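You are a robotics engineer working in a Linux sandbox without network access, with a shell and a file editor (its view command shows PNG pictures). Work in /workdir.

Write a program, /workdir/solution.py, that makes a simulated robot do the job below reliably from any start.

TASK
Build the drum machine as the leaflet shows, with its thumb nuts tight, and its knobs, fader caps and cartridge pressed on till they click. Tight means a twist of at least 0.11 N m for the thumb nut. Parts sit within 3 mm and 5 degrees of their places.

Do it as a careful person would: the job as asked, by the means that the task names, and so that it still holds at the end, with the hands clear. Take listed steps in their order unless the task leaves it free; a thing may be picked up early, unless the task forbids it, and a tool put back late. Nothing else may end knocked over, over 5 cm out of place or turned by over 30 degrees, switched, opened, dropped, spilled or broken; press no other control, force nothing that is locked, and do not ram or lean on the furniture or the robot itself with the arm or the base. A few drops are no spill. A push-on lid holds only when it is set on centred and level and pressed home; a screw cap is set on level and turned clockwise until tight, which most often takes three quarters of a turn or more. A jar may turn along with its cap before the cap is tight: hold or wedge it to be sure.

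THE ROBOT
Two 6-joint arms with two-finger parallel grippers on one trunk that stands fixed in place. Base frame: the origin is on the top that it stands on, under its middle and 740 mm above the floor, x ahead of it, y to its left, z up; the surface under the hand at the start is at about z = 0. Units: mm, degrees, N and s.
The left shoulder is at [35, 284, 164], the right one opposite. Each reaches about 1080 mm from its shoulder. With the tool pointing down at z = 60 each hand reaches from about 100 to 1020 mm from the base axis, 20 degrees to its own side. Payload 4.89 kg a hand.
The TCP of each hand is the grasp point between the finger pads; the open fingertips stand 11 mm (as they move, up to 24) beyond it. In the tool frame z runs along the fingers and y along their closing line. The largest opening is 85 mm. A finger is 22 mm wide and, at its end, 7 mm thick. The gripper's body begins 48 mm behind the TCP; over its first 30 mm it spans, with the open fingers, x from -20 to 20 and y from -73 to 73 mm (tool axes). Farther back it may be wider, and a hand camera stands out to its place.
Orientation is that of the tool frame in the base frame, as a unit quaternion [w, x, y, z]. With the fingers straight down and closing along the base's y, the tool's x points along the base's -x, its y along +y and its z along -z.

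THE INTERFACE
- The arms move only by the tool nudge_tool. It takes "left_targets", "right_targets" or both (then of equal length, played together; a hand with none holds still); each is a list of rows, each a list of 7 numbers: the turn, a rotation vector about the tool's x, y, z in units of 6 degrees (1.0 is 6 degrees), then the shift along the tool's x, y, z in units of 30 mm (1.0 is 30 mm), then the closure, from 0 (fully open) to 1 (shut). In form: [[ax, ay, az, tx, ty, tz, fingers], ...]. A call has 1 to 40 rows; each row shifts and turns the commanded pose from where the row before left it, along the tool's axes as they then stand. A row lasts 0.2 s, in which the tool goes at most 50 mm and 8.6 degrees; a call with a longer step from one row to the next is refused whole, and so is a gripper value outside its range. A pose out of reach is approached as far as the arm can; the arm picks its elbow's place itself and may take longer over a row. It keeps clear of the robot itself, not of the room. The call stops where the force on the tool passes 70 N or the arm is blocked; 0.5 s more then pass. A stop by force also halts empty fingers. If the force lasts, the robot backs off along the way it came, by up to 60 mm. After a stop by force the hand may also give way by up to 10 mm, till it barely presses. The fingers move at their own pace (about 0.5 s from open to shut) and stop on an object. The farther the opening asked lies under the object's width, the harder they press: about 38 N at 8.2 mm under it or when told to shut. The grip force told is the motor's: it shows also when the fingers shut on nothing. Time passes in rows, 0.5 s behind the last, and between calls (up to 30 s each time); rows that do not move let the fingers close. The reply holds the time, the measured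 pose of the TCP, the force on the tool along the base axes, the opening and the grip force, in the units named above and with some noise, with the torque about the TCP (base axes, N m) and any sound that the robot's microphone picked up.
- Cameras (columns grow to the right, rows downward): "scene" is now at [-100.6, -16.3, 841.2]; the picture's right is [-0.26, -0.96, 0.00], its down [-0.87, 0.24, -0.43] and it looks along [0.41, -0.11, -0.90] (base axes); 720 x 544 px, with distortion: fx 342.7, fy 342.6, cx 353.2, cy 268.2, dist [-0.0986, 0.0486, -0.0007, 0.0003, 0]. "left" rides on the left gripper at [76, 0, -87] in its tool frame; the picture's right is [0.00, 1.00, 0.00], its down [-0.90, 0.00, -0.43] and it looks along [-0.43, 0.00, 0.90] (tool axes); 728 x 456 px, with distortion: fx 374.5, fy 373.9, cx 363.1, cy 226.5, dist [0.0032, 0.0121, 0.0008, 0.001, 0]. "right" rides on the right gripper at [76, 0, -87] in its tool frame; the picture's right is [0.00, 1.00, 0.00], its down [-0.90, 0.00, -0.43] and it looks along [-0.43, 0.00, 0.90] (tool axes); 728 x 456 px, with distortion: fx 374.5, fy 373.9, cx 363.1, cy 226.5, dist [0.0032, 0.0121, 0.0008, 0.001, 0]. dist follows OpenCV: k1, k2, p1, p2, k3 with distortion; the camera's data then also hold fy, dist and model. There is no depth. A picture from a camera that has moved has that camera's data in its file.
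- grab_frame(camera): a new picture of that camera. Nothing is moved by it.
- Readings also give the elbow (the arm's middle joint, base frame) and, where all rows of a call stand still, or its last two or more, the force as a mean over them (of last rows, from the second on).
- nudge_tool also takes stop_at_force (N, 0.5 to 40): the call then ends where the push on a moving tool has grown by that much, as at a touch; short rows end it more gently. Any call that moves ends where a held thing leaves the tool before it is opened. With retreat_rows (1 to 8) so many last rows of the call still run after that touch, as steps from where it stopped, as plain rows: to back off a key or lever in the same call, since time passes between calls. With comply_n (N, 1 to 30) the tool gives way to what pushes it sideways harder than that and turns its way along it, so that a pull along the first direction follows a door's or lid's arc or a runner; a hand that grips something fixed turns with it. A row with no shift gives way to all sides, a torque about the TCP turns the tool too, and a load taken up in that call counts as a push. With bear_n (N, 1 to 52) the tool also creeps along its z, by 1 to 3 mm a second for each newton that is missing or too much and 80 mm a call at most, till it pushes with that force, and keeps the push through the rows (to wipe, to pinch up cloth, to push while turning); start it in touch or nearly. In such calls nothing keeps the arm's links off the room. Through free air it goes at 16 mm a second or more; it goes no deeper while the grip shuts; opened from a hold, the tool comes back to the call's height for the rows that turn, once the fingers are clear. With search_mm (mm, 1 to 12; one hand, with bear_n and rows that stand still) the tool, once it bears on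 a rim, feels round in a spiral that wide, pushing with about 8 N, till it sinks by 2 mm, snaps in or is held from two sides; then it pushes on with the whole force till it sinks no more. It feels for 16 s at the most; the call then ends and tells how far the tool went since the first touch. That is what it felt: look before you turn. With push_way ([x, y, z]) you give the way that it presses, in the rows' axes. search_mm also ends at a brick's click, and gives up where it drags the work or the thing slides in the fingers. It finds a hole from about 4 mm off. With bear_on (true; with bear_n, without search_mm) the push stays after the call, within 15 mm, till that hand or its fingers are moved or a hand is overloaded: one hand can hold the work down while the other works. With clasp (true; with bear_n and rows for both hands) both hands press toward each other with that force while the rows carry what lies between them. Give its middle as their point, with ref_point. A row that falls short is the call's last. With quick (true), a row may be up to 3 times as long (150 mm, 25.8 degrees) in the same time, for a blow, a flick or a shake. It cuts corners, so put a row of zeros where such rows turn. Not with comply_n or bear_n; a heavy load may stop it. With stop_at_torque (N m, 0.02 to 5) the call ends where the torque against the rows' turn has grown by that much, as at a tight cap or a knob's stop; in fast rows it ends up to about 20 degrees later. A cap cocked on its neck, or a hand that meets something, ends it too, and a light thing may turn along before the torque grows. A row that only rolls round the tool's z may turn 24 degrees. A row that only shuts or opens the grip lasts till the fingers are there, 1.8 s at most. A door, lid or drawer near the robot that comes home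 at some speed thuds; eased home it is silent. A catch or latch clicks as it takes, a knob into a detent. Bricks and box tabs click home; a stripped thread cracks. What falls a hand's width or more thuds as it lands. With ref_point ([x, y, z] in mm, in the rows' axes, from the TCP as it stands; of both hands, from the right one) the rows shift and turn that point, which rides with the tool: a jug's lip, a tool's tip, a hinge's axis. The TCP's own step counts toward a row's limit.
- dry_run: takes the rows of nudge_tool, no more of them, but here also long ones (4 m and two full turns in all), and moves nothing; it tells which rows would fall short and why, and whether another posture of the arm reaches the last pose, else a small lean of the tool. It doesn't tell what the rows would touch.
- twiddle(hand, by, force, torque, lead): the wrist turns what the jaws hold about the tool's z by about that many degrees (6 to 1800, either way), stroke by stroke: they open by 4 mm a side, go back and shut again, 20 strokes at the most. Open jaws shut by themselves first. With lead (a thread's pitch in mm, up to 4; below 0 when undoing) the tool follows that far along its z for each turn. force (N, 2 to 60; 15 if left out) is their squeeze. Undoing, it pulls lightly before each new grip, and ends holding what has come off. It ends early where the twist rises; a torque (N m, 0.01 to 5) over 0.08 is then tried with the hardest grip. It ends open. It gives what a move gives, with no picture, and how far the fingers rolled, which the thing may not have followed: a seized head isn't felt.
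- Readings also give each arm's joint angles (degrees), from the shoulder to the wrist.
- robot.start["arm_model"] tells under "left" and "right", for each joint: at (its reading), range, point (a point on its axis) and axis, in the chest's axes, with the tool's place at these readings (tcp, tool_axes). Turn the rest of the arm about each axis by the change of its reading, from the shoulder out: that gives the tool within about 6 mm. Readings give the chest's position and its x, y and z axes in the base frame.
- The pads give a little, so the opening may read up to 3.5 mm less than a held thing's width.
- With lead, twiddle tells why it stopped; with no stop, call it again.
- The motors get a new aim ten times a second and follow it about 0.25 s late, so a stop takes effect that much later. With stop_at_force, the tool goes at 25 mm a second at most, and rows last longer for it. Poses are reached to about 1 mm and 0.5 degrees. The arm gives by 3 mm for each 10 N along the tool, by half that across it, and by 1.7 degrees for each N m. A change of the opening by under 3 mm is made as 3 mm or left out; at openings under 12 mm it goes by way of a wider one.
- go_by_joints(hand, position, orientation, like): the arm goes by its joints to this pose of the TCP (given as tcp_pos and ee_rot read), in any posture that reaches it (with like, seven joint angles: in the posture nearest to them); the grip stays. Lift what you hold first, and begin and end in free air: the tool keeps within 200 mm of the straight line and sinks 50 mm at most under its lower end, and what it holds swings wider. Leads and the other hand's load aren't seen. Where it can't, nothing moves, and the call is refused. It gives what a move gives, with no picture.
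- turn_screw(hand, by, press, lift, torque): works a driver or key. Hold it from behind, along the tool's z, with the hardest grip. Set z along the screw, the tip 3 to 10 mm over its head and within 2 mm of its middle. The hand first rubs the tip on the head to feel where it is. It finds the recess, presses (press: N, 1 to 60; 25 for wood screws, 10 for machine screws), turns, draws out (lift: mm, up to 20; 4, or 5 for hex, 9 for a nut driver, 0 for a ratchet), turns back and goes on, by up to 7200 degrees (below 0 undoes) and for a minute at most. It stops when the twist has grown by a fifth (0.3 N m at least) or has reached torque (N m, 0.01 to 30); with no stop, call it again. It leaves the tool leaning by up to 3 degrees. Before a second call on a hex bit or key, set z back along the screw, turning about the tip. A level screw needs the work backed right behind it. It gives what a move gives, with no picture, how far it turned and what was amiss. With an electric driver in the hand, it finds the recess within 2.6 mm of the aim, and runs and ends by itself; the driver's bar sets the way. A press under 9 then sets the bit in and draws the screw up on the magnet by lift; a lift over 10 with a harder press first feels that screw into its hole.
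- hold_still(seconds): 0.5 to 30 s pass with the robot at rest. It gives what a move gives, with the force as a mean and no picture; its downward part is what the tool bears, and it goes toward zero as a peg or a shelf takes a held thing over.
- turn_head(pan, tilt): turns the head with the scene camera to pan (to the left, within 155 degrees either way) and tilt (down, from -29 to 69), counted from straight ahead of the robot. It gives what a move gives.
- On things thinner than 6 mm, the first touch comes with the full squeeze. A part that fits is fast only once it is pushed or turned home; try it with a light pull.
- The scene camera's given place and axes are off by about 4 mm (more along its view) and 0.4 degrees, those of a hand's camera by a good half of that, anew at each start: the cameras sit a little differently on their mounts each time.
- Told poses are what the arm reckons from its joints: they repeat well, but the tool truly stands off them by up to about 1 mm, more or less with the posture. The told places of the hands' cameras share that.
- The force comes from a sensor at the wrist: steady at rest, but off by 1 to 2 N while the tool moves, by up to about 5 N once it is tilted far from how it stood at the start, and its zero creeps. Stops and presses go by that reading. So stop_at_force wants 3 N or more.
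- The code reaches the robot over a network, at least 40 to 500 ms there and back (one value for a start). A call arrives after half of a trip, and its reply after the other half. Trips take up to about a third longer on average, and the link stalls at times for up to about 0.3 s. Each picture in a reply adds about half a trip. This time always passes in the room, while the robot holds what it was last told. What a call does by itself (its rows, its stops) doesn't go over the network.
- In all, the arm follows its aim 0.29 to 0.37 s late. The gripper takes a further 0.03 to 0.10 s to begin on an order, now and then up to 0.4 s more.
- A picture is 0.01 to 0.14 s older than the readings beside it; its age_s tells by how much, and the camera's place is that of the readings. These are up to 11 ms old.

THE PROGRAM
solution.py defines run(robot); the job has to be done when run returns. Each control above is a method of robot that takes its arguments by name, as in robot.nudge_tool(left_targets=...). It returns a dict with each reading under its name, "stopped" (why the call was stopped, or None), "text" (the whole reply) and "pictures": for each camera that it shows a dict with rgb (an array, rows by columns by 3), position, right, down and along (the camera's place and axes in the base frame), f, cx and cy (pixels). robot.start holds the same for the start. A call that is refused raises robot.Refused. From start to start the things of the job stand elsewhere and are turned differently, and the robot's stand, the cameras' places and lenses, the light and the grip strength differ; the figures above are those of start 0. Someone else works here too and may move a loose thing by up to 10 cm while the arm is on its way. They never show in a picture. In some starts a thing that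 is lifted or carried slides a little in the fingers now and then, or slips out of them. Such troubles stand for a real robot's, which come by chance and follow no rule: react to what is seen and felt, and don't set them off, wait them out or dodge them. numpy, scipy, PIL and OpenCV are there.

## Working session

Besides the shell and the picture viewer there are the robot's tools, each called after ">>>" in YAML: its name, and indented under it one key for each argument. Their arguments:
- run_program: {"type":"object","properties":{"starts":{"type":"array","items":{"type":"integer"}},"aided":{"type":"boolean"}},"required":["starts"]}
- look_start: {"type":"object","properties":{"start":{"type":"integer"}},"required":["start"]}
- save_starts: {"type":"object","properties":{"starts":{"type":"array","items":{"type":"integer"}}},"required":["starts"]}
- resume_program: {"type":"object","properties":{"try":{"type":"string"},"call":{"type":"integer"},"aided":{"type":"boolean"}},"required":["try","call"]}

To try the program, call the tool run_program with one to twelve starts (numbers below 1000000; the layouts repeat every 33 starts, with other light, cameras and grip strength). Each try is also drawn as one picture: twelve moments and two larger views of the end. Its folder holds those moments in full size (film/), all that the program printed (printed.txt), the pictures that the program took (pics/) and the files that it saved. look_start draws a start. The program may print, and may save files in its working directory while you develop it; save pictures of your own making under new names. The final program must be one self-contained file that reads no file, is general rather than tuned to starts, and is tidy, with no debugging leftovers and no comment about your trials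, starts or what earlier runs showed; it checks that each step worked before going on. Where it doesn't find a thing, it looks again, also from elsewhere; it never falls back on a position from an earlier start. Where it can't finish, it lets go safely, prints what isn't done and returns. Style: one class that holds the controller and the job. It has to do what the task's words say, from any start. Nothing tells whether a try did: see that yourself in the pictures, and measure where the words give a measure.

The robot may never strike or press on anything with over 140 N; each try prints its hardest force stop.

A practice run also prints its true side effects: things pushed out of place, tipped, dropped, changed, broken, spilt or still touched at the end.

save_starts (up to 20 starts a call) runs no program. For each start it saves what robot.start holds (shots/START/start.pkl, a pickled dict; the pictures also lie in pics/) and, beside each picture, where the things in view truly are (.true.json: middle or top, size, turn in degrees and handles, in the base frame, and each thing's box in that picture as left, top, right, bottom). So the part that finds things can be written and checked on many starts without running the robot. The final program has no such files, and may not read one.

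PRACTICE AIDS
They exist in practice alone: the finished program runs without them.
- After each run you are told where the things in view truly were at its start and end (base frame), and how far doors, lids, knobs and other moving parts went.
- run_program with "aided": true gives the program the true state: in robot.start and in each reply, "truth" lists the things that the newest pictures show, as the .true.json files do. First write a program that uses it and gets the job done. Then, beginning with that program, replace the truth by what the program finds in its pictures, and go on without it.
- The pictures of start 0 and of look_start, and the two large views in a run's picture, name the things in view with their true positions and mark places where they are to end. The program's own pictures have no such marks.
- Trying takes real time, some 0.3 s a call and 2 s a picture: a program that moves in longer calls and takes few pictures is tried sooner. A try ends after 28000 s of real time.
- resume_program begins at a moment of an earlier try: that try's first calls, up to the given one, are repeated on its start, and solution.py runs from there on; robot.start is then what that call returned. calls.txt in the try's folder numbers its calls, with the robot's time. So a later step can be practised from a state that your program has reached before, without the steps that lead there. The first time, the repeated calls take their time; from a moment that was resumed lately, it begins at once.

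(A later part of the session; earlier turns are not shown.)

```bash
cd /workdir && cat src/e_room.py
```

```text
# ---------------------------------------------------------------- the room, as a map of heights

CELL, MAP_CORNER, MAP_SIZE = 2.0, np.array([-160.0, -1100.0]), (880, 480)
MAP_POINTS = np.dstack([*np.meshgrid(MAP_CORNER[0] + CELL * np.arange(MAP_SIZE[1]),
                                     MAP_CORNER[1] + CELL * np.arange(MAP_SIZE[0])), np.zeros(MAP_SIZE)])
HANDLES = [block(6, 34, 0, 36, x) for x in (-131, 131)]
PANEL_BLOCKS = [block(145, 85, 0, PANEL_THICKNESS)] + HANDLES
CASE_BLOCKS = ([block(155, 85, 0, 19)] + [block(155, 2, 0, 34, y=y) for y in (-83, 83)]
               + [block(5, 85, 0, 34, x) for x in (-150, 150)] + [drum(3, 19, 50, x, y, 8) for x, y in STUDS]
               + [drum(3, 19, 50, x, POT_ROW, 8) for x in COLUMNS] + [block(1.5, 4, 19, 49, x, y) for x, y in LEVERS])
HOLDER_BLOCK = block(40, 27, -5, 12)


def cells(points):
    return (np.asarray(points)[..., :2] - MAP_CORNER) / CELL


def bare_table(view):
    """The cells of the map that this view shows as bare table."""
    pixels = project(view, MAP_POINTS[::2, ::2])
    sure = cv2.erode(view.table.astype(np.uint8), np.ones((3, 3), np.uint8))
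    return cv2.resize(sample(sure, pixels), MAP_SIZE[::-1], interpolation=cv2.INTER_NEAREST) > 0.9


def stamp(blocks):
    heights = np.zeros(MAP_SIZE, np.float32)
    for corners in sorted(blocks, key=lambda corners: corners[:, 2].max()):
        hull = cv2.convexHull(np.round(cells(corners) * 16).astype(np.int32))
        cv2.fillConvexPoly(heights, hull, float(corners[:, 2].max()), shift=4)
    return heights


def spread_out(heights, margin):
    size = 2 * int(margin / CELL) + 1
    return cv2.dilate(heights, cv2.getStructuringElement(cv2.MORPH_ELLIPSE, (size, size)))


def unexplained(bare, known_blocks):
    """The cells before the robot that are neither bare table nor under a known thing."""
    x, y = MAP_POINTS[..., 0], MAP_POINTS[..., 1]
    by_robot = (x < 130) | (np.hypot(x - ARM_BASE[0], np.abs(y) + ARM_BASE[1]) < 130)
    return (~bare & ~by_robot & (spread_out(stamp(known_blocks), 10) == 0)).astype(np.uint8)


def other_work(bare, known_blocks):
    """The cells taken by the other kit on the left: its rack is of the table's wood, and shows as close-set specks."""
    x, y = MAP_POINTS[..., 0], MAP_POINTS[..., 1]
    specks = unexplained(bare, known_blocks) * ((230 < x) & (x < 490) & (y > 100))
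    joined = cv2.morphologyEx(large_patches(specks, 3), cv2.MORPH_CLOSE, np.ones((27, 27), np.uint8))
    return np.maximum.accumulate(joined & spread_out(large_patches(joined, 25), 16), axis=0) > 0


def table_end(bare):
    """The least y up to which the table has been seen; a wall may stand right beyond it."""
    return MAP_POINTS[np.argmax(bare.sum(1) > 20), 0, 1]


def map_room(bare, clutter, blocks, known_blocks):
    """Heights, without and with a margin. What is neither table nor known may rise steeply away from the robot."""
    x, y = MAP_POINTS[..., 0], MAP_POINTS[..., 1]
    unknown = large_patches(unexplained(bare, known_blocks), 19) > 0
    run = x - np.maximum.accumulate(np.where(unknown, -1e3, x), axis=1)
    heights = np.max([stamp(blocks), unknown * np.minimum(10 + 1.7 * run, 280), 115 * clutter,
                      1000 * (y < table_end(bare) - 4)], 0).astype(np.float32)
    return SimpleNamespace(tight=heights, wide=spread_out(heights, 6))


def filled(blocks, count=5):
    """Points along all the edges and diagonals of these blocks."""
    along = np.linspace(0, 1, count)[:, None]
    return np.unique(np.vstack([a + along * (b - a) for corners in blocks
                                for a, b in itertools.combinations(corners, 2)]).round(1), axis=0)


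@functools.cache
def hand_points(opening):
    body = [drum(42, z, z - 20, count=16) for z in (-75, -115, -155, -195, -235)] + [drum(55, -270, -300, count=16)]
    return np.vstack([filled(hand_blocks(opening) + [block(25, 24, -118, -72, 80)])] + body)


def arm_points(hand, pose):
    """Points a little under the wrist and the forearm."""
    joints = arm_joints(hand, pose)
    if joints is None:
        return np.empty((0, 3))
    links = capsules(hand, joints)[5:8, None, None]
    axis = links[..., :3] + np.linspace(0, 1, 4)[:, None, None] * (links[..., 3:6] - links[..., :3])
    return (axis + links[..., 6:] * np.vstack([-UP, ring_edges(0, 0, -0.7, 0.7, 6)[:, :3]]) - 15 * UP).reshape(-1, 3)


def bulk(hand, pose, opening):
    return np.vstack([apply(pose, hand_points(opening)), arm_points(hand, pose)])


def crowding(room, points):
    """The cost of bringing these points down to where they are."""
    spots, z = cells(points)[:, None], points[:, 2]
    tight, wide = sample(room.tight, spots, 280)[:, 0], sample(room.wide, spots, 280)[:, 0]
    return 6 * max(0.0, (tight - z).max()) + 0.5 * np.clip((wide + 6 * (z > 25) - z).max(), 0, 120)


# ---------------------------------------------------------------- ways through the air

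CARRY = 140.0
PARK_JOINTS = [[pan, -25, 65, 40, 90, pan] for pan in (25, -10, 55, -45)] + [[130, -5, 40, 35, 90, 130]]
PARKS = {hand: [as_right(hand, arm_links(joints).tool) for joints in PARK_JOINTS] for hand in HANDS}
PARKED_BODIES = {hand: [body_at(hand, [pose]) for pose in PARKS[hand]] for hand in HANDS}


def other_hand(hand):
    return HANDS[1 - HANDS.index(hand)]


def reach_cost(hand, poses, margin=2):
    """The cost of these poses for the arm, with the other one parked as best it can be and at least margin away."""
    own = min(own_clearance(hand, pose) for pose in poses)
    if own < 2:
        return np.inf
    body = body_at(hand, poses)
    other = max(gap(body, parked) for parked in PARKED_BODIES[other_hand(hand)])
    return max(0.0, 25 - own) + max(0.0, 20 - other) + 2 * max(0.0, 8 - other) if other >= margin else np.inf


def clearance(hand, pose, other):
    """The room between the arm and the rest of the robot, of which other is the other arm."""
    own = own_clearance(hand, pose)
    return min(own, gap(body_at(hand, [pose]), other)) if own > -100 else own


def leg_through_air(hand, start, goal, room, other):
    """Poses from start to goal: straight if that is clear, else swung about the arm's base, else higher."""
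    swung = route(hand, start, goal)
    if swung is None:
        return [goal]
    along = np.linspace(0, 1, len(swung) + 1)[1:]
    straight = start[:3, 3] + along[:, None] * (goal[:3, 3] - start[:3, 3])
    best = None
    for rise, swing in itertools.product((0, 70), (0, 0.5, 1, 1.5, -0.5)):
        poses = [shift(*(1 - swing) * (point - pose[:3, 3])) @ raised(pose, rise * min(1, 4 * np.sin(np.pi * t)))
                 for pose, point, t in zip(swung, straight, along)]
        cost = max((3 * max(0, 15 - clearance(hand, pose, other)) + crowding(room, bulk(hand, pose, 30) - 35 * UP)
                    for pose in poses[:-1]), default=0)
        if best is None or cost < best[0] - 3:
            best = cost, poses
        if cost < 3:
            break
    return best[1]


def way_through_air(hand, start, goal, room, other):
    """Poses from start to goal, both included, that leave or reach the lower of the two straight from above."""
    low, high = sorted((start, goal), key=lambda pose: pose[2, 3])
    stops = []
    if high[2, 3] - low[2, 3] > 100:
        stops += [at_height(low, z) for z in (280, 240, 200, 170)
                  if z > low[2, 3] and clearance(hand, at_height(low, z), other) > 0][:1]
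        stops += PARKS[hand][:1] if high[0, 3] < 0 else []
    stops = [start, *(stops if low is start else stops[::-1]), goal]
    return [start] + [pose for a, b in zip(stops, stops[1:]) for pose in leg_through_air(hand, a, b, room, other)]


def free_spots(room):
    """A few roomy places on the table that both hands reach."""
    x, y = MAP_POINTS[..., 0], MAP_POINTS[..., 1]
    merit = np.minimum(CELL * cv2.distanceTransform((room.tight == 0).astype(np.uint8), cv2.DIST_L2, 5), 70)
    merit -= 0.03 * np.hypot(x - 330, y) + np.maximum(np.abs(x - 330) - 130, 0) + np.maximum(np.abs(y) - 200, 0)
    spots = []
    for _ in range(4):
        spots.append(MAP_POINTS[np.unravel_index(merit.argmax(), MAP_SIZE)][:2])
        merit -= 25 * (np.hypot(x - spots[-1][0], y - spots[-1][1]) < 70)
    return spots


# ---------------------------------------------------------------- grips and fits
# For each kind: its width across each axis that it can be taken by, the height of the point to hold, how far the
# fingertips go past that point and how near they may come to its foot, the step of turn that leaves it alike, and
# how high over its seat it meets the rim of its fit and where it comes to rest without force.

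KINDS = {"pad": SimpleNamespace(widths={0: 28}, middle=24, past=6, foot=13, period=90, rim=5, rest=0, snaps=False),
         "nut": SimpleNamespace(widths={0: 20}, middle=11, past=3, foot=3, period=20, rim=13, rest=5, snaps=False),
         "knob": SimpleNamespace(widths={0: 20}, middle=11, past=5, foot=5, period=20, rim=12, rest=1.6, snaps=True),
         "cap": SimpleNamespace(widths={0: 24, 1: 14}, middle=8, past=4, foot=3, period=180, rim=11, rest=1.2, snaps=True),
         "cartridge": SimpleNamespace(widths={1: 10}, middle=33, past=6, foot=24, period=180, rim=20, rest=3, snaps=True)}


def alike(kind, pose):
    """The poses in which a part of this kind has the same shape."""
    return [pose @ turn(z=yaw) for yaw in range(0, 360, KINDS[kind].period)]


def nearest_alike(kind, pose, other):
    if lean(pose) > 30:
        return pose
    if kind in ("knob", "nut"):
        return pose @ turn(z=heading(inverse(pose) @ other))
    return min(alike(kind, pose), key=lambda twin: apart(twin, other)[1])


def upright_grips(kind, tilts=(0, -12, 12, -24, 24, -36), back=0.0):
    """The ways to hold a standing part, so far back from its axis: the tool's pose in its frame, the width and a cost."""
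    rule, grips = KINDS[kind], []
    for tilt, (axis, width), yaw in itertools.product(tilts, rule.widths.items(), range(0, 360, rule.period)):
        angle = np.radians(abs(tilt))
        past = min(rule.past, (rule.middle - rule.foot - 11 * np.sin(angle)) / np.cos(angle))
        pose = (flat(0, 0, yaw + 90 * (1 - axis), rule.middle) @ shift(back * np.sign(tilt)) @ DOWN @ turn(y=tilt)
                @ shift(z=past - tip_reach(width)))
        grips.append(SimpleNamespace(pose=pose, width=width, cost=0.7 * abs(tilt) + back))
    return grips


def lying_grips(part, slants=(15, 25)):
    """The ways to hold a part that lies on its side, with the hand slanted toward the part's top."""
    rule, grips = KINDS[part.kind], []
    for slant in slants:
        angle, width = np.radians(abs(slant)), rule.widths[0]
        past = min(5.0, (part.pose[2, 3] - 2 - 11 * np.sin(angle)) / np.cos(angle))
        pose = flat(0, 0, 90, max(11, rule.middle - 6)) @ DOWN @ turn(y=90 - slant) @ shift(z=past - tip_reach(width))
        grips.append(SimpleNamespace(pose=pose, width=width, cost=0.2 * abs(slant)))
    return grips


def set_down_poses(kind, spots, tips=(0,)):
    """Poses on the table, tipped toward the side by these angles, each with a cost."""
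    poses = []
    for tip, spot, yaw in itertools.product(tips, spots, range(0, 360, 30)):
        low = apply(turn(x=tip), np.vstack(SHAPES[kind]))[:, 2].min()
        poses.append((flat(*spot, yaw, -low) @ turn(x=tip), 0.4 * (tip % 90)))
    return poses


def placed(pose, blocks):
    return [apply(pose, corners) for corners in blocks]


def part_blocks(part):
    with_holder = part.kind == "cartridge" and lean(part.pose) < 30 and part.pose[2, 3] < 10
    return placed(part.pose, SHAPES[part.kind] + ([HOLDER_BLOCK] if with_holder else []))


def beside_base(pose):
    return np.hypot(pose[0, 3] - ARM_BASE[0], abs(pose[1, 3]) + ARM_BASE[1]) < 145


def stand_off(pose):
    """The pose down to which the hand is lowered on its way to this one; beside an arm's base it closes in aslant."""
    return pose @ shift(z=-25) if beside_base(pose) else pose


def pose_cost(hand, pose, opening, room):
    """The cost of lowering the hand from the carrying height to this pose."""
    cost, off = crowding(room, bulk(hand, pose, opening)), stand_off(pose)
    poses, margin = [pose, at_height(off, CARRY)], 2
    if beside_base(pose):
        cost = max(cost, crowding(room, bulk(hand, off, opening)))
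        poses, margin = poses + [off, at_height(off, 70), at_height(off, 105)], -6
    return cost + reach_cost(hand, poses, margin) if cost < 200 else np.inf


def plan_carry(part, grips, goals, room, idle=(), sweep=(0,)):
    """The cheapest hand, grip and goal for carrying a part, or None. At the goal the hand must roll through sweep."""
    costs, best = {}, None

    def cost_at(hand, pose, opening):
        key = hand, opening, (pose.round(2) + 0.0).tobytes()
        if key not in costs:
            costs[key] = pose_cost(hand, pose, opening, room)
        return costs[key]

    for grip, hand in itertools.product(grips, HANDS):
        pick = part.pose @ grip.pose
        eye = apply(at_height(stand_off(pick), CARRY), MOUNT[:3, 3])
        fixed = grip.cost + 4 * (hand in idle) + sum(max(0.0, 70 - np.linalg.norm(eye - spot)) for spot in part.blind)
        if best is not None and fixed >= best.cost:
            continue
        pick_cost = cost_at(hand, pick, grip.width + 12)
        for goal, goal_cost in goals:
            cost, limit = fixed + pick_cost + goal_cost, 150 if best is None else best.cost
            if cost < limit:
                cost += max(cost_at(hand, goal @ grip.pose @ turn(z=roll), grip.width + 6) for roll in sweep)
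            if cost < limit:
                cost += 0.02 * abs(arm_joints(hand, pick)[5] - arm_joints(hand, goal @ grip.pose)[5])
            if cost < limit:
                best = SimpleNamespace(part=part, hand=hand, grip=grip.pose, width=grip.width, goal=goal, cost=cost,
                                       pick_cost=pick_cost, seat=None)
    return best


def cheapest(plans):
    return min((plan for plan in plans if plan is not None), key=lambda plan: plan.cost, default=None)


# ---------------------------------------------------------------- carrying the panel
# Held at a handle's corner, with the bar and the whole of one leg between the fingers, the panel hangs from one hand.
# It sags by a few degrees till the leg's foot lies against one finger and the bar against the other.

PANEL_CARRY, HANDLE_WIDTH, GENTLY = 85.0, 9.5, {"step": 10.0, "angle": 2.0}
PANEL_GRIPS = [SimpleNamespace(pick=flat(131 * x, 22 * y, yaw, 27.5) @ DOWN,
                               hang=shift(131.8 * x, 22 * y, 27.8) @ turn(y=4.3 * x, z=-1.5 * x * y) @ turn(z=yaw) @ DOWN)
               for x in (-1, 1) for y in (-1, 1) for yaw in (90, 270)]
PANEL_POINTS = frame_edges(0, 0, -10, 145, 85, pitch=15)[:, :3]
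PANEL_CAPSULES = np.array([[-145, y, 0, 145, y, 0, 4] for y in (-83, 0, 83)]
                          + [[x, -half, z, x, half, z, 5] for side in (-1, 1)
                             for x, half, z in ((side * 143, 85, 0), (side * 131, 30, 31))], float)


def panel_ways(start, end):
    """Ways for the panel through the air: either way round, turning early or late, and more or less far out."""
    spin, t = wrap(heading(end) - heading(start)), np.linspace(0, 1, 15)[:, None]
    for aside in ((0, 0), (20, 25), (45, 0)):
        a, b = start[:2, 3] + aside, end[:2, 3]
        bends = [((a + b) / 2 + [out, 0], abs(out)) for out in (0, 80, 160, 260, -80)] + [([b[0] + 120, a[1]], 200)]
        for angle, (bend, detour), (first, last) in itertools.product((spin, spin - np.copysign(360, spin)), bends,
                                                                      ((0, 1), (0, 0.6), (0.4, 1), (0.25, 0.75))):
            spots = (1 - t) ** 2 * a + 2 * t * (1 - t) * bend + t ** 2 * b
            yaws = heading(start) + angle * np.clip((t[:, 0] - first) / (last - first), 0, 1)
            yield (0.01 * (abs(angle) + detour) + 0.1 * sum(aside),
                   [flat(*spot, yaw, PANEL_CARRY) for spot, yaw in zip(spots, yaws)])


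def panel_body(pose):
    return np.hstack([apply(pose, PANEL_CAPSULES[:, :6].reshape(-1, 3)).reshape(-1, 6), PANEL_CAPSULES[:, 6:]])


def panel_way_cost(hand, grip, way, room):
    """The cost of a way for the arm that holds the panel by this grip."""
    gaps, roll, bodies = [], None, []
    for pose in way:
        own = own_clearance(hand, pose @ grip)
        if own < 2:
            return np.inf
        joints = arm_joints(hand, pose @ grip)
        if roll is not None and abs(joints[5] - roll) > 90:
            return np.inf
        arm, plate, roll = capsules(hand, joints), panel_body(pose), joints[5]
        gaps.append(min(own, gap(plate, np.vstack([arm[7:], MAST]))) + 10)
        bodies += [arm, plate]
    gaps.append(max(gap(np.vstack(bodies), parked) for parked in PARKED_BODIES[other_hand(hand)]))
    if min(gaps) <= 5:
        return np.inf
    return sum(max(0.0, 35 - free) for free in gaps) + max(crowding(room, bulk(hand, pose @ grip, 30)) for pose in way)


def plan_panel(start, end, room):
    """The cheapest hand, grip and way for taking the panel from start to end, or None."""
    ways = sorted(((cost + max(crowding(room, apply(pose, PANEL_POINTS)) for pose in way), way)
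                   for cost, way in panel_ways(start, end)), key=lambda pair: pair[0])
    best = None
    for hand, grip in itertools.product(HANDS, PANEL_GRIPS):
        ends = pose_cost(hand, start @ grip.pick, 30, room) + reach_cost(hand, [end @ grip.hang])
        for cost, way in ways:
            if ends + cost >= (best.cost if best else 300):
                break
            cost += ends + panel_way_cost(hand, grip.hang, way, room)
            if cost < (best.cost if best else 300):
                best = SimpleNamespace(hand=hand, pick=grip.pick, grip=grip.hang, way=way, width=HANDLE_WIDTH, cost=cost)
    return best


def plan_standing_up(part, room, idle):
    """A plan that stands a lying part on its foot or, failing that, lays it where this can be done."""
    spots, grips = free_spots(room), lying_grips(part)
    plan = plan_carry(part, grips, set_down_poses(part.kind, spots, (0, 10, 20)), room, idle)
    if plan is not None and plan.cost < 30:
        return plan
    goals = [(pose, 20 + min(pose_cost(hand, pose @ grips[0].pose, grips[0].width + 12, room) for hand in HANDS))
             for pose, _ in set_down_poses(part.kind, spots[:2], [90])]
    upright = lying_grips(part, (0, -15, 15))
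    upright += [SimpleNamespace(pose=grip.pose @ turn(z=180), width=grip.width, cost=grip.cost) for grip in upright]
    return cheapest([plan, plan_carry(part, upright, goals, room, idle)])
```

```bash
cd /workdir && cat src/f_robot.py
```

```text
# ---------------------------------------------------------------- the controller and the job

SURVEY = (("right", 400, -270, 0), ("right", 330, -560, -90), ("right", 250, -190, 180),
          ("left", 400, 140, 0), ("left", 250, 150, 180))
SEARCH = (("right", 440, -40, 0), ("left", 440, 120, 40), ("right", 430, -400, -30), ("left", 380, 300, 0),
          ("right", 330, -120, 90), ("left", 300, 60, -90), ("right", 300, -700, -90), ("left", 240, 20, 0),
          ("right", 240, -120, 0), ("right", 400, -560, 0))


class DrumMachineBuilder:
    """Drives the two arms and builds the drum machine."""

    def __init__(self, robot):
        self.robot, self.reading, self.sounds = robot, robot.start, ""
        self.aim = {hand: self.tool(hand) for hand in HANDS}
        self.opening = dict.fromkeys(HANDS, 85.0)
        self.mount, self.wood = {}, {}
        self.bare, self.clutter = np.zeros(MAP_SIZE, bool), np.zeros(MAP_SIZE, bool)
        self.case = self.panel = self.held = None
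        self.case_seen = self.panel_on = False
        self.loose, self.fitted = [], []

    # ------------------------------------------------------------ moving

    def tool(self, hand):
        w, x, y, z = self.reading[hand + "_ee_rot"]
        pose = shift(*self.reading[hand + "_tcp_pos"])
        pose[:3, :3] = Rotation.from_quat([x, y, z, w]).as_matrix()
        return pose

    def width(self, hand):
        return self.reading[hand + "_width"]

    def listen(self, reading):
        self.reading = reading
        self.sounds += str(reading.get("heard", ""))

    def move(self, hand, poses, opening=None, step=45.0, angle=8.0, **options):
        """Moves through the poses and tells whether the hand got to the last one unhindered."""
        if opening is not None:
            self.opening[hand] = opening
        steps = steps_along(self.aim[hand], poses, step, angle) or [self.aim[hand]]
        for first in range(0, len(steps), 39):
            path = [self.aim[hand], *steps[first:first + 39]]
            rows = [row_between(a, b, self.opening[hand]) for a, b in zip(path, path[1:] + path[-1:])]
            self.listen(self.robot.nudge_tool(**{hand + "_targets": rows}, **options))
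            if not (self.reading["stopped"] or options or self.is_at(hand, path[-1], 2)):
                self.listen(self.robot.nudge_tool(**{hand + "_targets": rows[-1:] * 2}))
            if self.reading["stopped"] or "bear_n" in options or not self.is_at(hand, path[-1], 4):
                self.aim[hand] = self.tool(hand)
                return False
            self.aim[hand] = path[-1]
        return True

    def is_at(self, hand, pose, tolerance):
        return max(apart(pose, self.tool(hand))) < tolerance

    def grip(self, hand, opening):
        self.move(hand, [], opening)

    def feel(self, hand, goal, force=6.0, slack=0.0):
        """Goes slowly toward goal and tells whether it got there without a touch.

        A stop further than slack from the goal counts only if it comes again at the same place."""
        force += lean(goal) / 25
        left = np.inf
        for _ in range(4):
            if self.move(hand, [goal], step=5.0, angle=2.0, stop_at_force=force):
                return True
            before, left = left, apart(goal, self.aim[hand])[0]
            if left < slack or before - left < 1.5:
                break
        return False

    def line_up(self, hand, goal):
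        """Goes to goal by feel and takes out the sideways error that the joints leave."""
        if not self.feel(hand, goal):
            return False
        for _ in range(3):
            error = (goal - self.tool(hand))[:2, 3]
            if np.linalg.norm(error) < 0.25:
                break
            self.move(hand, [shift(*0.8 * error) @ self.aim[hand]])
        return True

    def rise(self, hand, height=CARRY):
        if self.aim[hand][2, 3] < height - 1:
            self.move(hand, [raised(self.aim[hand], 6), at_height(self.aim[hand], height)], step=25.0)

    def make_way(self, hand, poses, loads=()):
        """Parks the other arm where it is clear of this one at these poses, and of what it carries."""
        other = other_hand(hand)
        body = np.vstack([body_at(hand, [pose for pose in poses if arm_joints(hand, pose) is not None]), *loads])
        merits = [min(gap(body, parked), 40) + 15 * (apart(self.aim[other], park)[0] < 10)
                  for park, parked in zip(PARKS[other], PARKED_BODIES[other])]
        park = PARKS[other][int(np.argmax(merits))]
        if apart(self.aim[other], park)[0] >= 10:
            self.rise(other)
            self.fly(other, park)

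    def turn_back(self, hand, way, **pace):
        """Goes back along a way from where the hand has come to a stop on it."""
        self.move(hand, way[:max(nearest_on(way, self.aim[hand]), 1)][::-1], **pace)

    def fly(self, hand, goal, opening=None):
        """Goes through the air to goal and tells whether it got there with what it holds; if hindered, it turns back."""
        other, held = other_hand(hand), self.width(hand) if opening is None else 0.0
        way = way_through_air(hand, self.aim[hand], goal, self.room(), body_at(other, [self.aim[other]]))
        arrived = self.move(hand, way[1:], opening)
        if not (arrived or self.reading["stopped"]):
            arrived = self.move(hand, way[min(nearest_on(way, self.aim[hand]) + 1, len(way) - 1):])
        if self.width(hand) < held - 4:
            return False
        if not arrived:
            self.turn_back(hand, way)
        return arrived

    def travel(self, hand, goal, opening=None, then=()):
        """Takes the hand to goal, with the other arm out of its way; then lists poses that it is to reach from there."""
        self.make_way(hand, [goal, at_height(goal, 280), *then, *(route(hand, self.aim[hand], goal) or [])])
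        if not self.fly(hand, goal, opening):
            return False
        error = inverse(goal) @ self.tool(hand)
        self.aim[hand] = nudged(goal, 0.5 * np.r_[error[:3, 3], rotvec(error)])
        return True

    # ------------------------------------------------------------ seeing

    def look(self, hand):
        picture = self.robot.grab_frame(camera=hand)["pictures"][hand]
        tool = told_pose(picture) @ inverse(MOUNT)
        tool[:3, 3] = self.reading[hand + "_tcp_pos"]
        view = make_view(picture, tool @ self.mount.get(hand, MOUNT))
        view.tool, view.hidden = tool, covered(view, placed(tool, hand_blocks(self.width(hand))))
        self.wood[hand] = weigh_colours(view, self.wood.get(hand))
        return view

    def fitted_blocks(self):
        return [corners for part in self.fitted for corners in placed(part.pose, SHAPES[part.kind])]

    def blocks(self, without=None, parts=True):
        """The known things as blocks, but for the one that is to be taken."""
        things = [(part, part_blocks(part)) for part in self.loose if parts]
        things += [] if self.case is None else [(self.case, placed(self.case, CASE_BLOCKS + self.fitted_blocks()))]
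        things += [] if self.panel is None else [(self.panel, placed(self.panel, PANEL_BLOCKS))]
        return [corners for thing, blocks in things for corners in blocks if thing is not without]

    def room(self, without=None):
        return map_room(self.bare, self.clutter, self.blocks(without), self.blocks())

    def parts_in(self, view):
        """The parts that a view shows on the table, clear of the machine and of the other kit."""
        unit_blocks = self.blocks(parts=False)
        behind = covered(view, unit_blocks, 0)
        return [part for part in find_parts(view) if part.merit > 0.45 and sample(behind, [part.pixel]).item() < 0.5
                and sample(stamp(unit_blocks) + self.clutter, cells(part.pose[None, :3, 3]), 1).item() == 0]

    def take_stock(self, view):
        """Brings the map and the list of loose parts up to date with a view."""
        bare = bare_table(view)
        self.bare |= bare
        for part in self.loose:
            part.seen = False
        for found in self.parts_in(view):
            near = [part for part in self.loose if part.colour == found.colour and not part.seen
                    and apart(part.pose, found.pose)[0] < 20]
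            if not near:
                found.blind = []
                self.loose.append(found)
            part = near[0] if near else found
            if found.oriented and not part.oriented:
                part.pose, part.oriented = nearest_alike(part.kind, part.pose, found.pose), True
            if found.scale > 0.8 * part.scale or apart(part.pose, found.pose)[0] > 5 or found.kind != part.kind:
                vars(part).update(vars(found), oriented=part.oriented,
                                  pose=nearest_alike(found.kind, found.pose, part.pose))
            part.seen = True
        self.loose = [part for part in self.loose if part.seen or sample(
            bare, cells(apply(part.pose, block(3, 3, 5, 9)))).mean() < 0.8]

    def scout(self, hand, x, y, yaw):
        """Looks over the table from on high."""
        if not self.travel(hand, flat(x, y, yaw, 330) @ DOWN, 0):
            return
        view = self.look(hand)
        if not self.case_seen:
            self.find_case(view)
        if not self.panel_on:
            panel = find_loose_panel(view)
            self.panel = panel.pose if panel else self.panel
        self.take_stock(view)

    def views_round(self, spot):
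        """Close views of a spot from up to three sides, by the hand that gets there best."""
        room = self.room()

        def best_poses(hand):
            return [min(((pose_cost(hand, pose, 0, room) + 0.3 * abs(swing) + 0.3 * (z - CARRY), pose)
                         for swing, slant, z in itertools.product((0, -30, 30), (-70, -35, 35, 70), (CARRY, 230))
                         for pose in [flat(*spot[:2], side + swing, z) @ shift(-135) @ turn(z=slant) @ shift(76) @ DOWN]),
                        key=lambda pair: pair[0]) for side in (0, 120, 240)]

        options = {hand: best_poses(hand) for hand in HANDS}
        hand = min(HANDS, key=lambda hand: sum(min(cost, 100) for cost, _ in options[hand]) + 30 * (hand not in self.mount))
        if hand not in self.mount:
            self.calibrate(hand)
        poses = sorted((pose for cost, pose in options[hand] if cost < 80), key=lambda pose: arm_joints(hand, pose)[5])
        return [self.look(hand) for pose in poses if self.travel(hand, pose, 0)]

    def search(self, what, find, near=()):
        """Looks from one place after another, first at the points in near, till find() gives something."""
        close = [("left" if y > 100 else "right", np.clip(x - 110, 250, 400), y, 0) for x, y in near]
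        for place in (*close, *SEARCH, *SURVEY, None):
            found = find()
            if found:
                return found
            if place is not None:
                hand, x, y, yaw = place
                self.scout(hand, x, max(y, table_end(self.bare) + 150), yaw)
        raise RuntimeError(f"{what} was not found")

    def find_case(self, view, held=()):
        """Measures the case, or the panel on it, in a view; tells whether that worked."""
        edges, height = (PANEL_EDGES, PANEL_SEAT) if self.panel_on else (CASE_EDGES, 0.0)
        fit = None
        if self.case is not None:
            hidden = view.hidden | covered(view, placed(self.case, self.fitted_blocks()) + list(held))
            fit = refind(view, edges, raised(levelled(self.case), height), [3, 3, 1.5, 0.2, 0.2, 1], hidden)
        fit = fit or find_unit(view, edges, height + PANEL_THICKNESS if self.panel_on else 24, height)
        self.case_seen = fit is not None
        if self.case_seen:
            self.case = raised(fit.pose, -height)
            self.panel = fit.pose if self.panel_on else self.panel
        return self.case_seen

    def calibrate(self, hand):
        """Finds how the hand's camera sits on it, from views of the case from four sides."""
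        room, sightings = self.room(), []
        poses = [min((self.case @ flat(x, y, yaw, 170) @ DOWN for x in (0, -60, 60, -110, 110) for y in (0, 40)),
                     key=lambda pose: pose_cost(hand, pose, 0, room)) for yaw in (20, 110, 200, 290)]
        poses = [pose for pose in poses if pose_cost(hand, pose, 0, room) < 60]
        for pose in sorted(poses, key=lambda pose: arm_joints(hand, pose)[5]):
            if self.travel(hand, pose, 0):
                view = self.look(hand)
                if self.find_case(view):
                    sightings.append((view.tool, inverse(view.pose) @ self.case))
                self.take_stock(view)
        self.mount[hand] = fit_mount(sightings) if sightings else MOUNT
```

```bash
cd /workdir && cat src/g_job.py
```

```text
    # ------------------------------------------------------------ carrying a part

    def plan_part(self, part, seat):
        """A plan that takes the part to its seat or, where that is better, first to a free spot on the table."""
        room, kind = self.room(without=part), part.kind
        idle = [hand for hand in HANDS if self.aim[hand][2, 3] > 500]
        goals = [(goal, 0) for goal in (alike(kind, self.case @ seat) if kind != "cartridge" else [self.case @ seat])]

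        def direct(part):
            if kind == "nut":
                return (plan_carry(part, upright_grips(kind, [0]), goals, room, idle, (0, 40, 80, 120, 160))
                        or plan_carry(part, upright_grips(kind, [0]), goals, room, idle, (0, 40)))
            return plan_carry(part, upright_grips(kind), goals, room, idle)

        if lean(part.pose) > 30:
            return plan_standing_up(part, room, idle)
        plan = direct(part)
        if plan is not None:
            plan.seat = inverse(self.case) @ plan.goal
        if plan is None or plan.cost > 20:
            grips = upright_grips(kind) + (upright_grips(kind, back=5) if beside_base(part.pose) else [])
            relay = plan_carry(part, grips, set_down_poses(kind, free_spots(room)), room, idle)
            onward = relay and direct(SimpleNamespace(pose=relay.goal, blind=[]))
            if onward:
                relay.cost += onward.cost + 15
                return cheapest([plan, relay])
        return plan

    def take(self, plan):
        """Looks at the part from close by and picks it up; tells whether it is in the hand."""
        hand, part, opening = plan.hand, plan.part, plan.width + 12
        if hand not in self.mount:
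            self.calibrate(hand)
        before, above = part.pose, at_height(stand_off(part.pose @ plan.grip), CARRY)
        part.seen = False
        if self.travel(hand, above, opening, [before @ plan.grip]):
            self.take_stock(self.look(hand))
        if part.seen:
            pick, (distance, angle) = part.pose @ plan.grip, apart(before, part.pose)
            if distance > 8 or angle > 15 or pose_cost(hand, pick, opening, self.room(part)) > plan.pick_cost + 15:
                return False
            off = stand_off(pick)
            if self.move(hand, [at_height(off, CARRY - 25)]) and self.feel(hand, off) and (off is pick or self.feel(hand, pick)):
                self.grasp(plan, part.pose)
            if off is not pick:
                self.move(hand, [at_height(off, self.aim[hand][2, 3] + 20)], step=10.0)
            self.rise(hand)
        part.blind.append(apply(above, MOUNT[:3, 3]))
        if self.held is not None or len(part.blind) > 3:
            self.forget(part)
        return self.held is not None

    def forget(self, part):
        self.loose = [other for other in self.loose if other is not part]

    def grasp(self, plan, pose):
        """Shuts the fingers on the thing at this pose; opens them again if it is not between them."""
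        opening = self.opening[plan.hand]
        plan.grip = inverse(pose) @ self.tool(plan.hand)
        plan.grip[:3, 3] -= plan.grip[:3, 1] * (plan.grip[:3, 1] @ plan.grip[:3, 3])
        self.grip(plan.hand, 0)
        self.held = plan
        if not self.holds(plan):
            self.grip(plan.hand, opening)
        return self.held is not None

    def holds(self, plan):
        if not -4 < self.width(plan.hand) - plan.width < 2:
            self.held = None
        return self.held is not None

    def let_go(self, plan):
        self.grip(plan.hand, plan.width + 6)
        self.held = None

    def bring(self, plan, goal):
        """Carries the held part to above goal; tells whether it got there."""
        pose = goal @ plan.grip
        arrived = self.holds(plan) and self.travel(plan.hand, at_height(pose, CARRY), then=[pose])
        return self.holds(plan) and arrived

    def set_down(self, plan, goal=None):
        """Sets the held part on the table: at goal or, if there is none or something is in the way, where it can."""
        hand, part = plan.hand, plan.part
        for _ in range(4):
            if goal is None:
                room = self.room()
                goal = min((pose for pose, _ in set_down_poses(part.kind, free_spots(room), (0, 90))),
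                           key=lambda pose: pose_cost(hand, pose @ plan.grip, plan.width + 6, room))
            pose = goal @ plan.grip
            if self.bring(plan, goal) and self.move(hand, [raised(pose, 65)]):
                self.feel(hand, raised(pose, -1), slack=4)
            if not self.holds(plan):
                break
            if self.tool(hand)[2, 3] < pose[2, 3] + 9:
                self.let_go(plan)
                part.pose, part.scale, part.blind = goal if lean(goal) > 45 else levelled(goal), 0.0, []
                self.loose.append(part)
                break
            self.rise(hand)
            self.clutter |= stamp(placed(goal, SHAPES[part.kind])) > 0
            goal = None
        else:
            raise RuntimeError(f"the {part.colour} {part.kind} could not be set down")
        self.rise(hand)

    # ------------------------------------------------------------ fitting a part

    def hover(self, plan):
        """Brings the held part over its seat and measures the case from there; tells whether that worked."""
        hand = plan.hand
        for _ in range(3):
            before = self.case
            if not self.bring(plan, before @ plan.seat):
                break
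            held = placed(self.tool(hand) @ inverse(plan.grip), SHAPES[plan.part.kind])
            if self.find_case(self.look(hand), held) and max(apart(before, self.case)) < 6:
                return True
            if not self.case_seen:
                self.rise(hand, 300)
                self.find_case(self.look(hand))
            if not self.case_seen or pose_cost(hand, self.case @ plan.seat @ plan.grip, plan.width + 6, self.room()) > 150:
                break
        return False

    def bear(self, hand, force, **options):
        """Presses straight down."""
        way = [float(value) for value in -self.aim[hand][2, :3]]
        self.move(hand, [self.aim[hand]] * 5, bear_n=force, push_way=way, **options)

    def insert(self, plan):
        """Feels the held part into its fit; tells whether it went in."""
        hand, rule, goal = plan.hand, KINDS[plan.part.kind], self.case @ plan.seat @ plan.grip

        def is_down():
            return self.tool(hand)[2, 3] < goal[2, 3] + rule.rest + 2.5

        self.sounds = ""
        self.move(hand, [at_height(goal, CARRY - 20)])
        if not self.line_up(hand, raised(goal, rule.rim + 12)):
            return False
        self.feel(hand, raised(self.aim[hand], -rule.rim - 15), 5, slack=rule.rest + 6)
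        if not self.holds(plan) or (is_down() and not rule.snaps):
            return self.holds(plan)
        self.bear(hand, 25 if rule.snaps else 8, search_mm=3)
        return is_down() or "snap" in self.sounds or "two sides" in (self.reading["stopped"] or "")

    def twiddle(self, hand, turns, **options):
        """Turns a nut clockwise, or back, for as many strokes as one call takes; gives by how many turns."""
        self.listen(self.robot.twiddle(hand=hand, by=360 * turns, lead=float(np.copysign(PITCH, turns)), **options))
        self.aim[hand], self.opening[hand] = self.tool(hand), self.width(hand)
        return abs(float(self.reading.get("fingers rolled", 0))) / 360

    def screw_down(self, plan):
        """Turns the nut on its stud till it is tight; where the fingers slip, a lower twist that is enough will do."""
        hand, turns = plan.hand, 0.0
        self.line_up(hand, at_height(self.tool(hand), (self.case @ plan.seat @ plan.grip)[2, 3] + KINDS["nut"].rest))
        for limit, torque in ((7.2, 0.2), (8.0, 0.16), (8.8, 0.14)):
            while turns < limit - 0.1:
                turns += max(0.3, self.twiddle(hand, min(5.0, limit - turns), torque=torque))
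                if "torque asked" in (self.reading["stopped"] or ""):
                    return True
        return False

    def touch_top(self, plan):
        """Sets the shut fingertips on the part and gives how far its top stands over where it belongs."""
        hand, top = plan.hand, np.vstack(SHAPES[plan.part.kind])[:, 2].max()
        pose = self.aim[hand].copy()
        pose[:3, 3] = apply(self.case @ plan.seat, [0, 0, top]) - tip_reach(0) * pose[:3, 2]
        pose = raised(pose, 11 * np.sin(np.radians(lean(pose))))
        self.move(hand, [at_height(self.aim[hand], pose[2, 3] + 22), raised(pose, 20)], step=15.0)
        self.grip(hand, 0)
        self.feel(hand, raised(pose, -6), 4, slack=8)
        return self.tool(hand)[2, 3] - pose[2, 3]

    def make_fast(self, plan):
        """Lets go of the part and screws or presses it home; gives whether it is home, and how high it stands."""
        kind = plan.part.kind
        self.let_go(plan)
        tight = kind != "nut" or self.screw_down(plan)
        self.let_go(plan)
        excess = self.touch_top(plan)
        if KINDS[kind].snaps and -3 < excess < 9 and (excess > 1 or "snap" not in self.sounds):
            self.bear(plan.hand, 32)
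            excess = self.touch_top(plan)
        return tight and -3 < excess < 2, excess

    def take_off(self, plan, excess):
        """Takes a part that is not home off its fit again; tells whether it is in the hand."""
        hand, pose = plan.hand, raised(self.case @ plan.seat, max(excess, 0))
        self.move(hand, [raised(self.aim[hand], 10)])
        self.travel(hand, at_height(pose @ plan.grip, CARRY), plan.width + 10)
        if self.line_up(hand, pose @ plan.grip) and self.grasp(plan, pose) and plan.part.kind == "nut":
            turns = max(excess, 0) / PITCH
            while turns < 7.5:
                turns += max(0.3, self.twiddle(hand, max(-5.0, turns - 7.6), force=25))
            self.grip(hand, 0)
        self.move(hand, [raised(self.aim[hand], 25)], step=5.0)
        return self.holds(plan)

    def put_on(self, plan):
        """Takes the held part to its seat on the machine and makes it fast; tells whether that worked."""
        for _ in range(3):
            if not self.hover(plan):
                break
            if self.insert(plan):
                home, excess = self.make_fast(plan)
                if home:
                    self.rise(plan.hand)
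                    self.fitted.append(SimpleNamespace(kind=plan.part.kind, colour=plan.part.colour, pose=plan.seat))
                    return True
                self.take_off(plan, excess)
            self.rise(plan.hand)
        if self.holds(plan):
            self.set_down(plan)
        return False

    def fit_part(self, kind, colour, seat):
        def known():
            return [part for part in self.loose if (part.kind, part.colour) == (kind, colour)]

        def best_plan():
            ready = [part for part in known() if part.oriented]
            return (cheapest(self.plan_part(part, seat) for part in ready if lean(part.pose) < 30)
                    or cheapest(self.plan_part(part, seat) for part in ready if lean(part.pose) >= 30))

        last = []
        for _ in range(12):
            self.search("the case", lambda: self.case_seen)
            plan = self.search(f"a {colour} {kind} that a hand can carry", best_plan,
                               [part.pose[:2, 3] for part in known()] + last)
            if self.take(plan):
                if plan.seat is None:
                    self.set_down(plan, plan.goal)
                elif self.put_on(plan):
                    return
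            last = [self.aim[plan.hand][:2, 3]]
        raise RuntimeError(f"the {colour} {kind} did not go on")

    # ------------------------------------------------------------ the panel

    def find_panel(self, view):
        """Measures the loose panel in a view; tells whether that worked."""
        tipping = 0.2 if self.panel[2, 3] < 10 else 2.0
        fit = refind(view, PANEL_EDGES, self.panel, [3, 3, 1.5, tipping, tipping, 1]) or find_loose_panel(view)
        self.panel = fit.pose if fit else None
        return fit is not None

    def panel_in_hand(self, plan):
        """Measures how the held panel hangs in the hand; gives its pose, or None."""
        view = self.look(plan.hand)
        fit = find_held_panel(view, plan.grip)
        if not self.holds(plan) or fit is None:
            return None
        plan.grip = plan.grip @ inverse(fit.pose) @ view.tool
        return view.tool @ inverse(plan.grip)

    def take_panel(self, plan):
        """Measures the case, then the panel, and lifts the panel; tells whether it hangs well in the hand."""
        hand, case, panel = plan.hand, self.case, self.panel
        if hand not in self.mount:
            self.calibrate(hand)
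        if panel[2, 3] < 10 and not (self.travel(hand, at_height(case @ plan.grip, CARRY), 30)
                                     and self.find_case(self.look(hand)) and max(apart(case, self.case)) < 8):
            return False
        if not (self.travel(hand, at_height(panel @ plan.pick, CARRY), 30, [pose @ plan.grip for pose in plan.way])
                and self.find_panel(self.look(hand)) and max(apart(panel, self.panel)) < 8):
            return False
        plan.start = levelled(self.panel) if panel[2, 3] < 10 else self.panel
        self.make_way(hand, [pose @ plan.grip for pose in plan.way], map(panel_body, plan.way))
        self.move(hand, [at_height(plan.start @ plan.pick, CARRY - 15)])
        if self.line_up(hand, raised(plan.start @ plan.pick, 6)):
            self.grip(hand, 15)
            self.feel(hand, raised(self.aim[hand], -12), 4, slack=8)
            self.grip(hand, 0)
            self.held = plan
        if self.holds(plan):
            self.move(hand, [raised(self.aim[hand], 25), plan.way[0] @ plan.grip], **GENTLY)
            pose = self.panel_in_hand(plan)
            if pose is not None and lean(pose) < 8:
                return True
        self.put_panel_back(plan)
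        return False

    def put_panel_back(self, plan):
        """Lowers the panel, if it is held, to where it was taken from, and lifts the hand off it."""
        if self.holds(plan):
            self.feel(plan.hand, raised(plan.start @ plan.grip, -1), slack=4)
        self.grip(plan.hand, 30)
        self.held = None
        self.rise(plan.hand)

    def lay_panel(self, plan):
        """Carries the panel to the case and lowers it over the pads and shafts; tells whether it lies home."""
        hand, seat = plan.hand, at_height(levelled(self.case), self.case[2, 3] + PANEL_SEAT)
        way = plan.way[:-1] + [at_height(seat, PANEL_CARRY)] * 2
        hangs = all(self.move(hand, [pose @ plan.grip for pose in way[first:first + 5]], **GENTLY)
                    and self.panel_in_hand(plan) is not None for first in range(0, len(way), 5))
        for x, y, yaw in ((0, 0, 0), (0, 0, 0), (0, 1, 0), (0, -1, 0), (1, 0, 0), (-1, 0, 0), (0, 0, 0.4), (0, 0, -0.4)):
            if not hangs:
                break
            self.line_up(hand, seat @ flat(x, y, yaw, 21) @ plan.grip)
            self.feel(hand, raised(self.aim[hand], -25), slack=7)
            pose = self.panel_in_hand(plan)
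            if pose is not None and np.abs(apply(inverse(seat) @ pose, PANEL_BLOCKS[0][:4])[:, 2]).max() < 5:
                self.grip(hand, 19)
                self.held, self.panel = None, pose
                self.rise(hand)
                self.panel_on = self.find_panel(self.look(hand)) and max(apart(seat, self.panel)) < 3
                return self.panel_on
            self.move(hand, [at_height(self.aim[hand], PANEL_CARRY + plan.grip[2, 3])], **GENTLY)
            hangs = self.panel_in_hand(plan) is not None
        if self.holds(plan):
            self.move(hand, [raised(self.aim[hand], 80)], **GENTLY)
            self.turn_back(hand, [raised(pose @ plan.grip, 80) for pose in way], **GENTLY)
        else:
            self.panel = None
        self.put_panel_back(plan)
        return False

    def fit_panel(self):
        def best_plan():
            if self.panel is None:
                return None
            return plan_panel(self.panel, raised(self.case, PANEL_SEAT), self.room(without=self.panel))

        for attempt in range(10):
            self.search("the case", lambda: self.case_seen)
            plan = self.search("the panel, where a hand can carry it,", best_plan)
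            if plan.cost > 20 and attempt == 0:
                self.scout("right", 300, max(self.panel[1, 3], table_end(self.bare) + 150), -90)
            elif self.take_panel(plan) and self.lay_panel(plan):
                self.bare |= spread_out(stamp(placed(plan.start, PANEL_BLOCKS)), 10) > 0
                return
        raise RuntimeError("the panel did not go on")

    # ------------------------------------------------------------ the job

    def survey(self):
        for hand in HANDS:
            back = self.aim[hand].copy()
            back[0, 3], back[2, 3] = min(back[0, 3], 420), 380
            self.move(hand, [back], 0)
        for place in SURVEY:
            self.scout(*place)
        self.search("the case", lambda: self.case_seen)
        self.clutter = other_work(self.bare, self.blocks())

    def steps(self):
        yield "survey", self.survey
        for (x, colour), y in itertools.product(zip(COLUMNS, COLOURS), WELL_ROWS):
            yield f"{colour} pad", functools.partial(self.fit_part, "pad", colour, shift(x, y, BOARD))
        yield "panel", self.fit_panel
        for x, y in STUDS:
            yield "thumb nut", functools.partial(self.fit_part, "nut", "yellow", shift(x, y, 37))
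        for x, colour in zip(COLUMNS, COLOURS):
            yield f"{colour} knob", functools.partial(self.fit_part, "knob", colour, shift(x, POT_ROW, 38))
        for x, y in LEVERS:
            yield "fader cap", functools.partial(self.fit_part, "cap", "black", flat(x, y, 90, 38))
        yield "cartridge", functools.partial(self.fit_part, "cartridge", "orange", shift(*SOCKET, 17))

    def clear_away(self):
        """Lowers what is still held till it rests, lets go of it and lifts both hands clear."""
        if self.held is not None:
            self.feel(self.held.hand, at_height(self.aim[self.held.hand], 0))
            self.let_go(self.held)
        for hand in HANDS:
            self.rise(hand, 260)

    def build(self):
        steps = list(self.steps())
        try:
            while steps:
                steps[0][1]()
                del steps[0]
        except (RuntimeError, self.robot.Refused) as trouble:
            print(f"Stopped: {trouble}. Not done: {', '.join(name for name, _ in steps)}.")
        else:
            print("The drum machine is built.")
        self.clear_away()


def run(robot):
    DrumMachineBuilder(robot).build()
```

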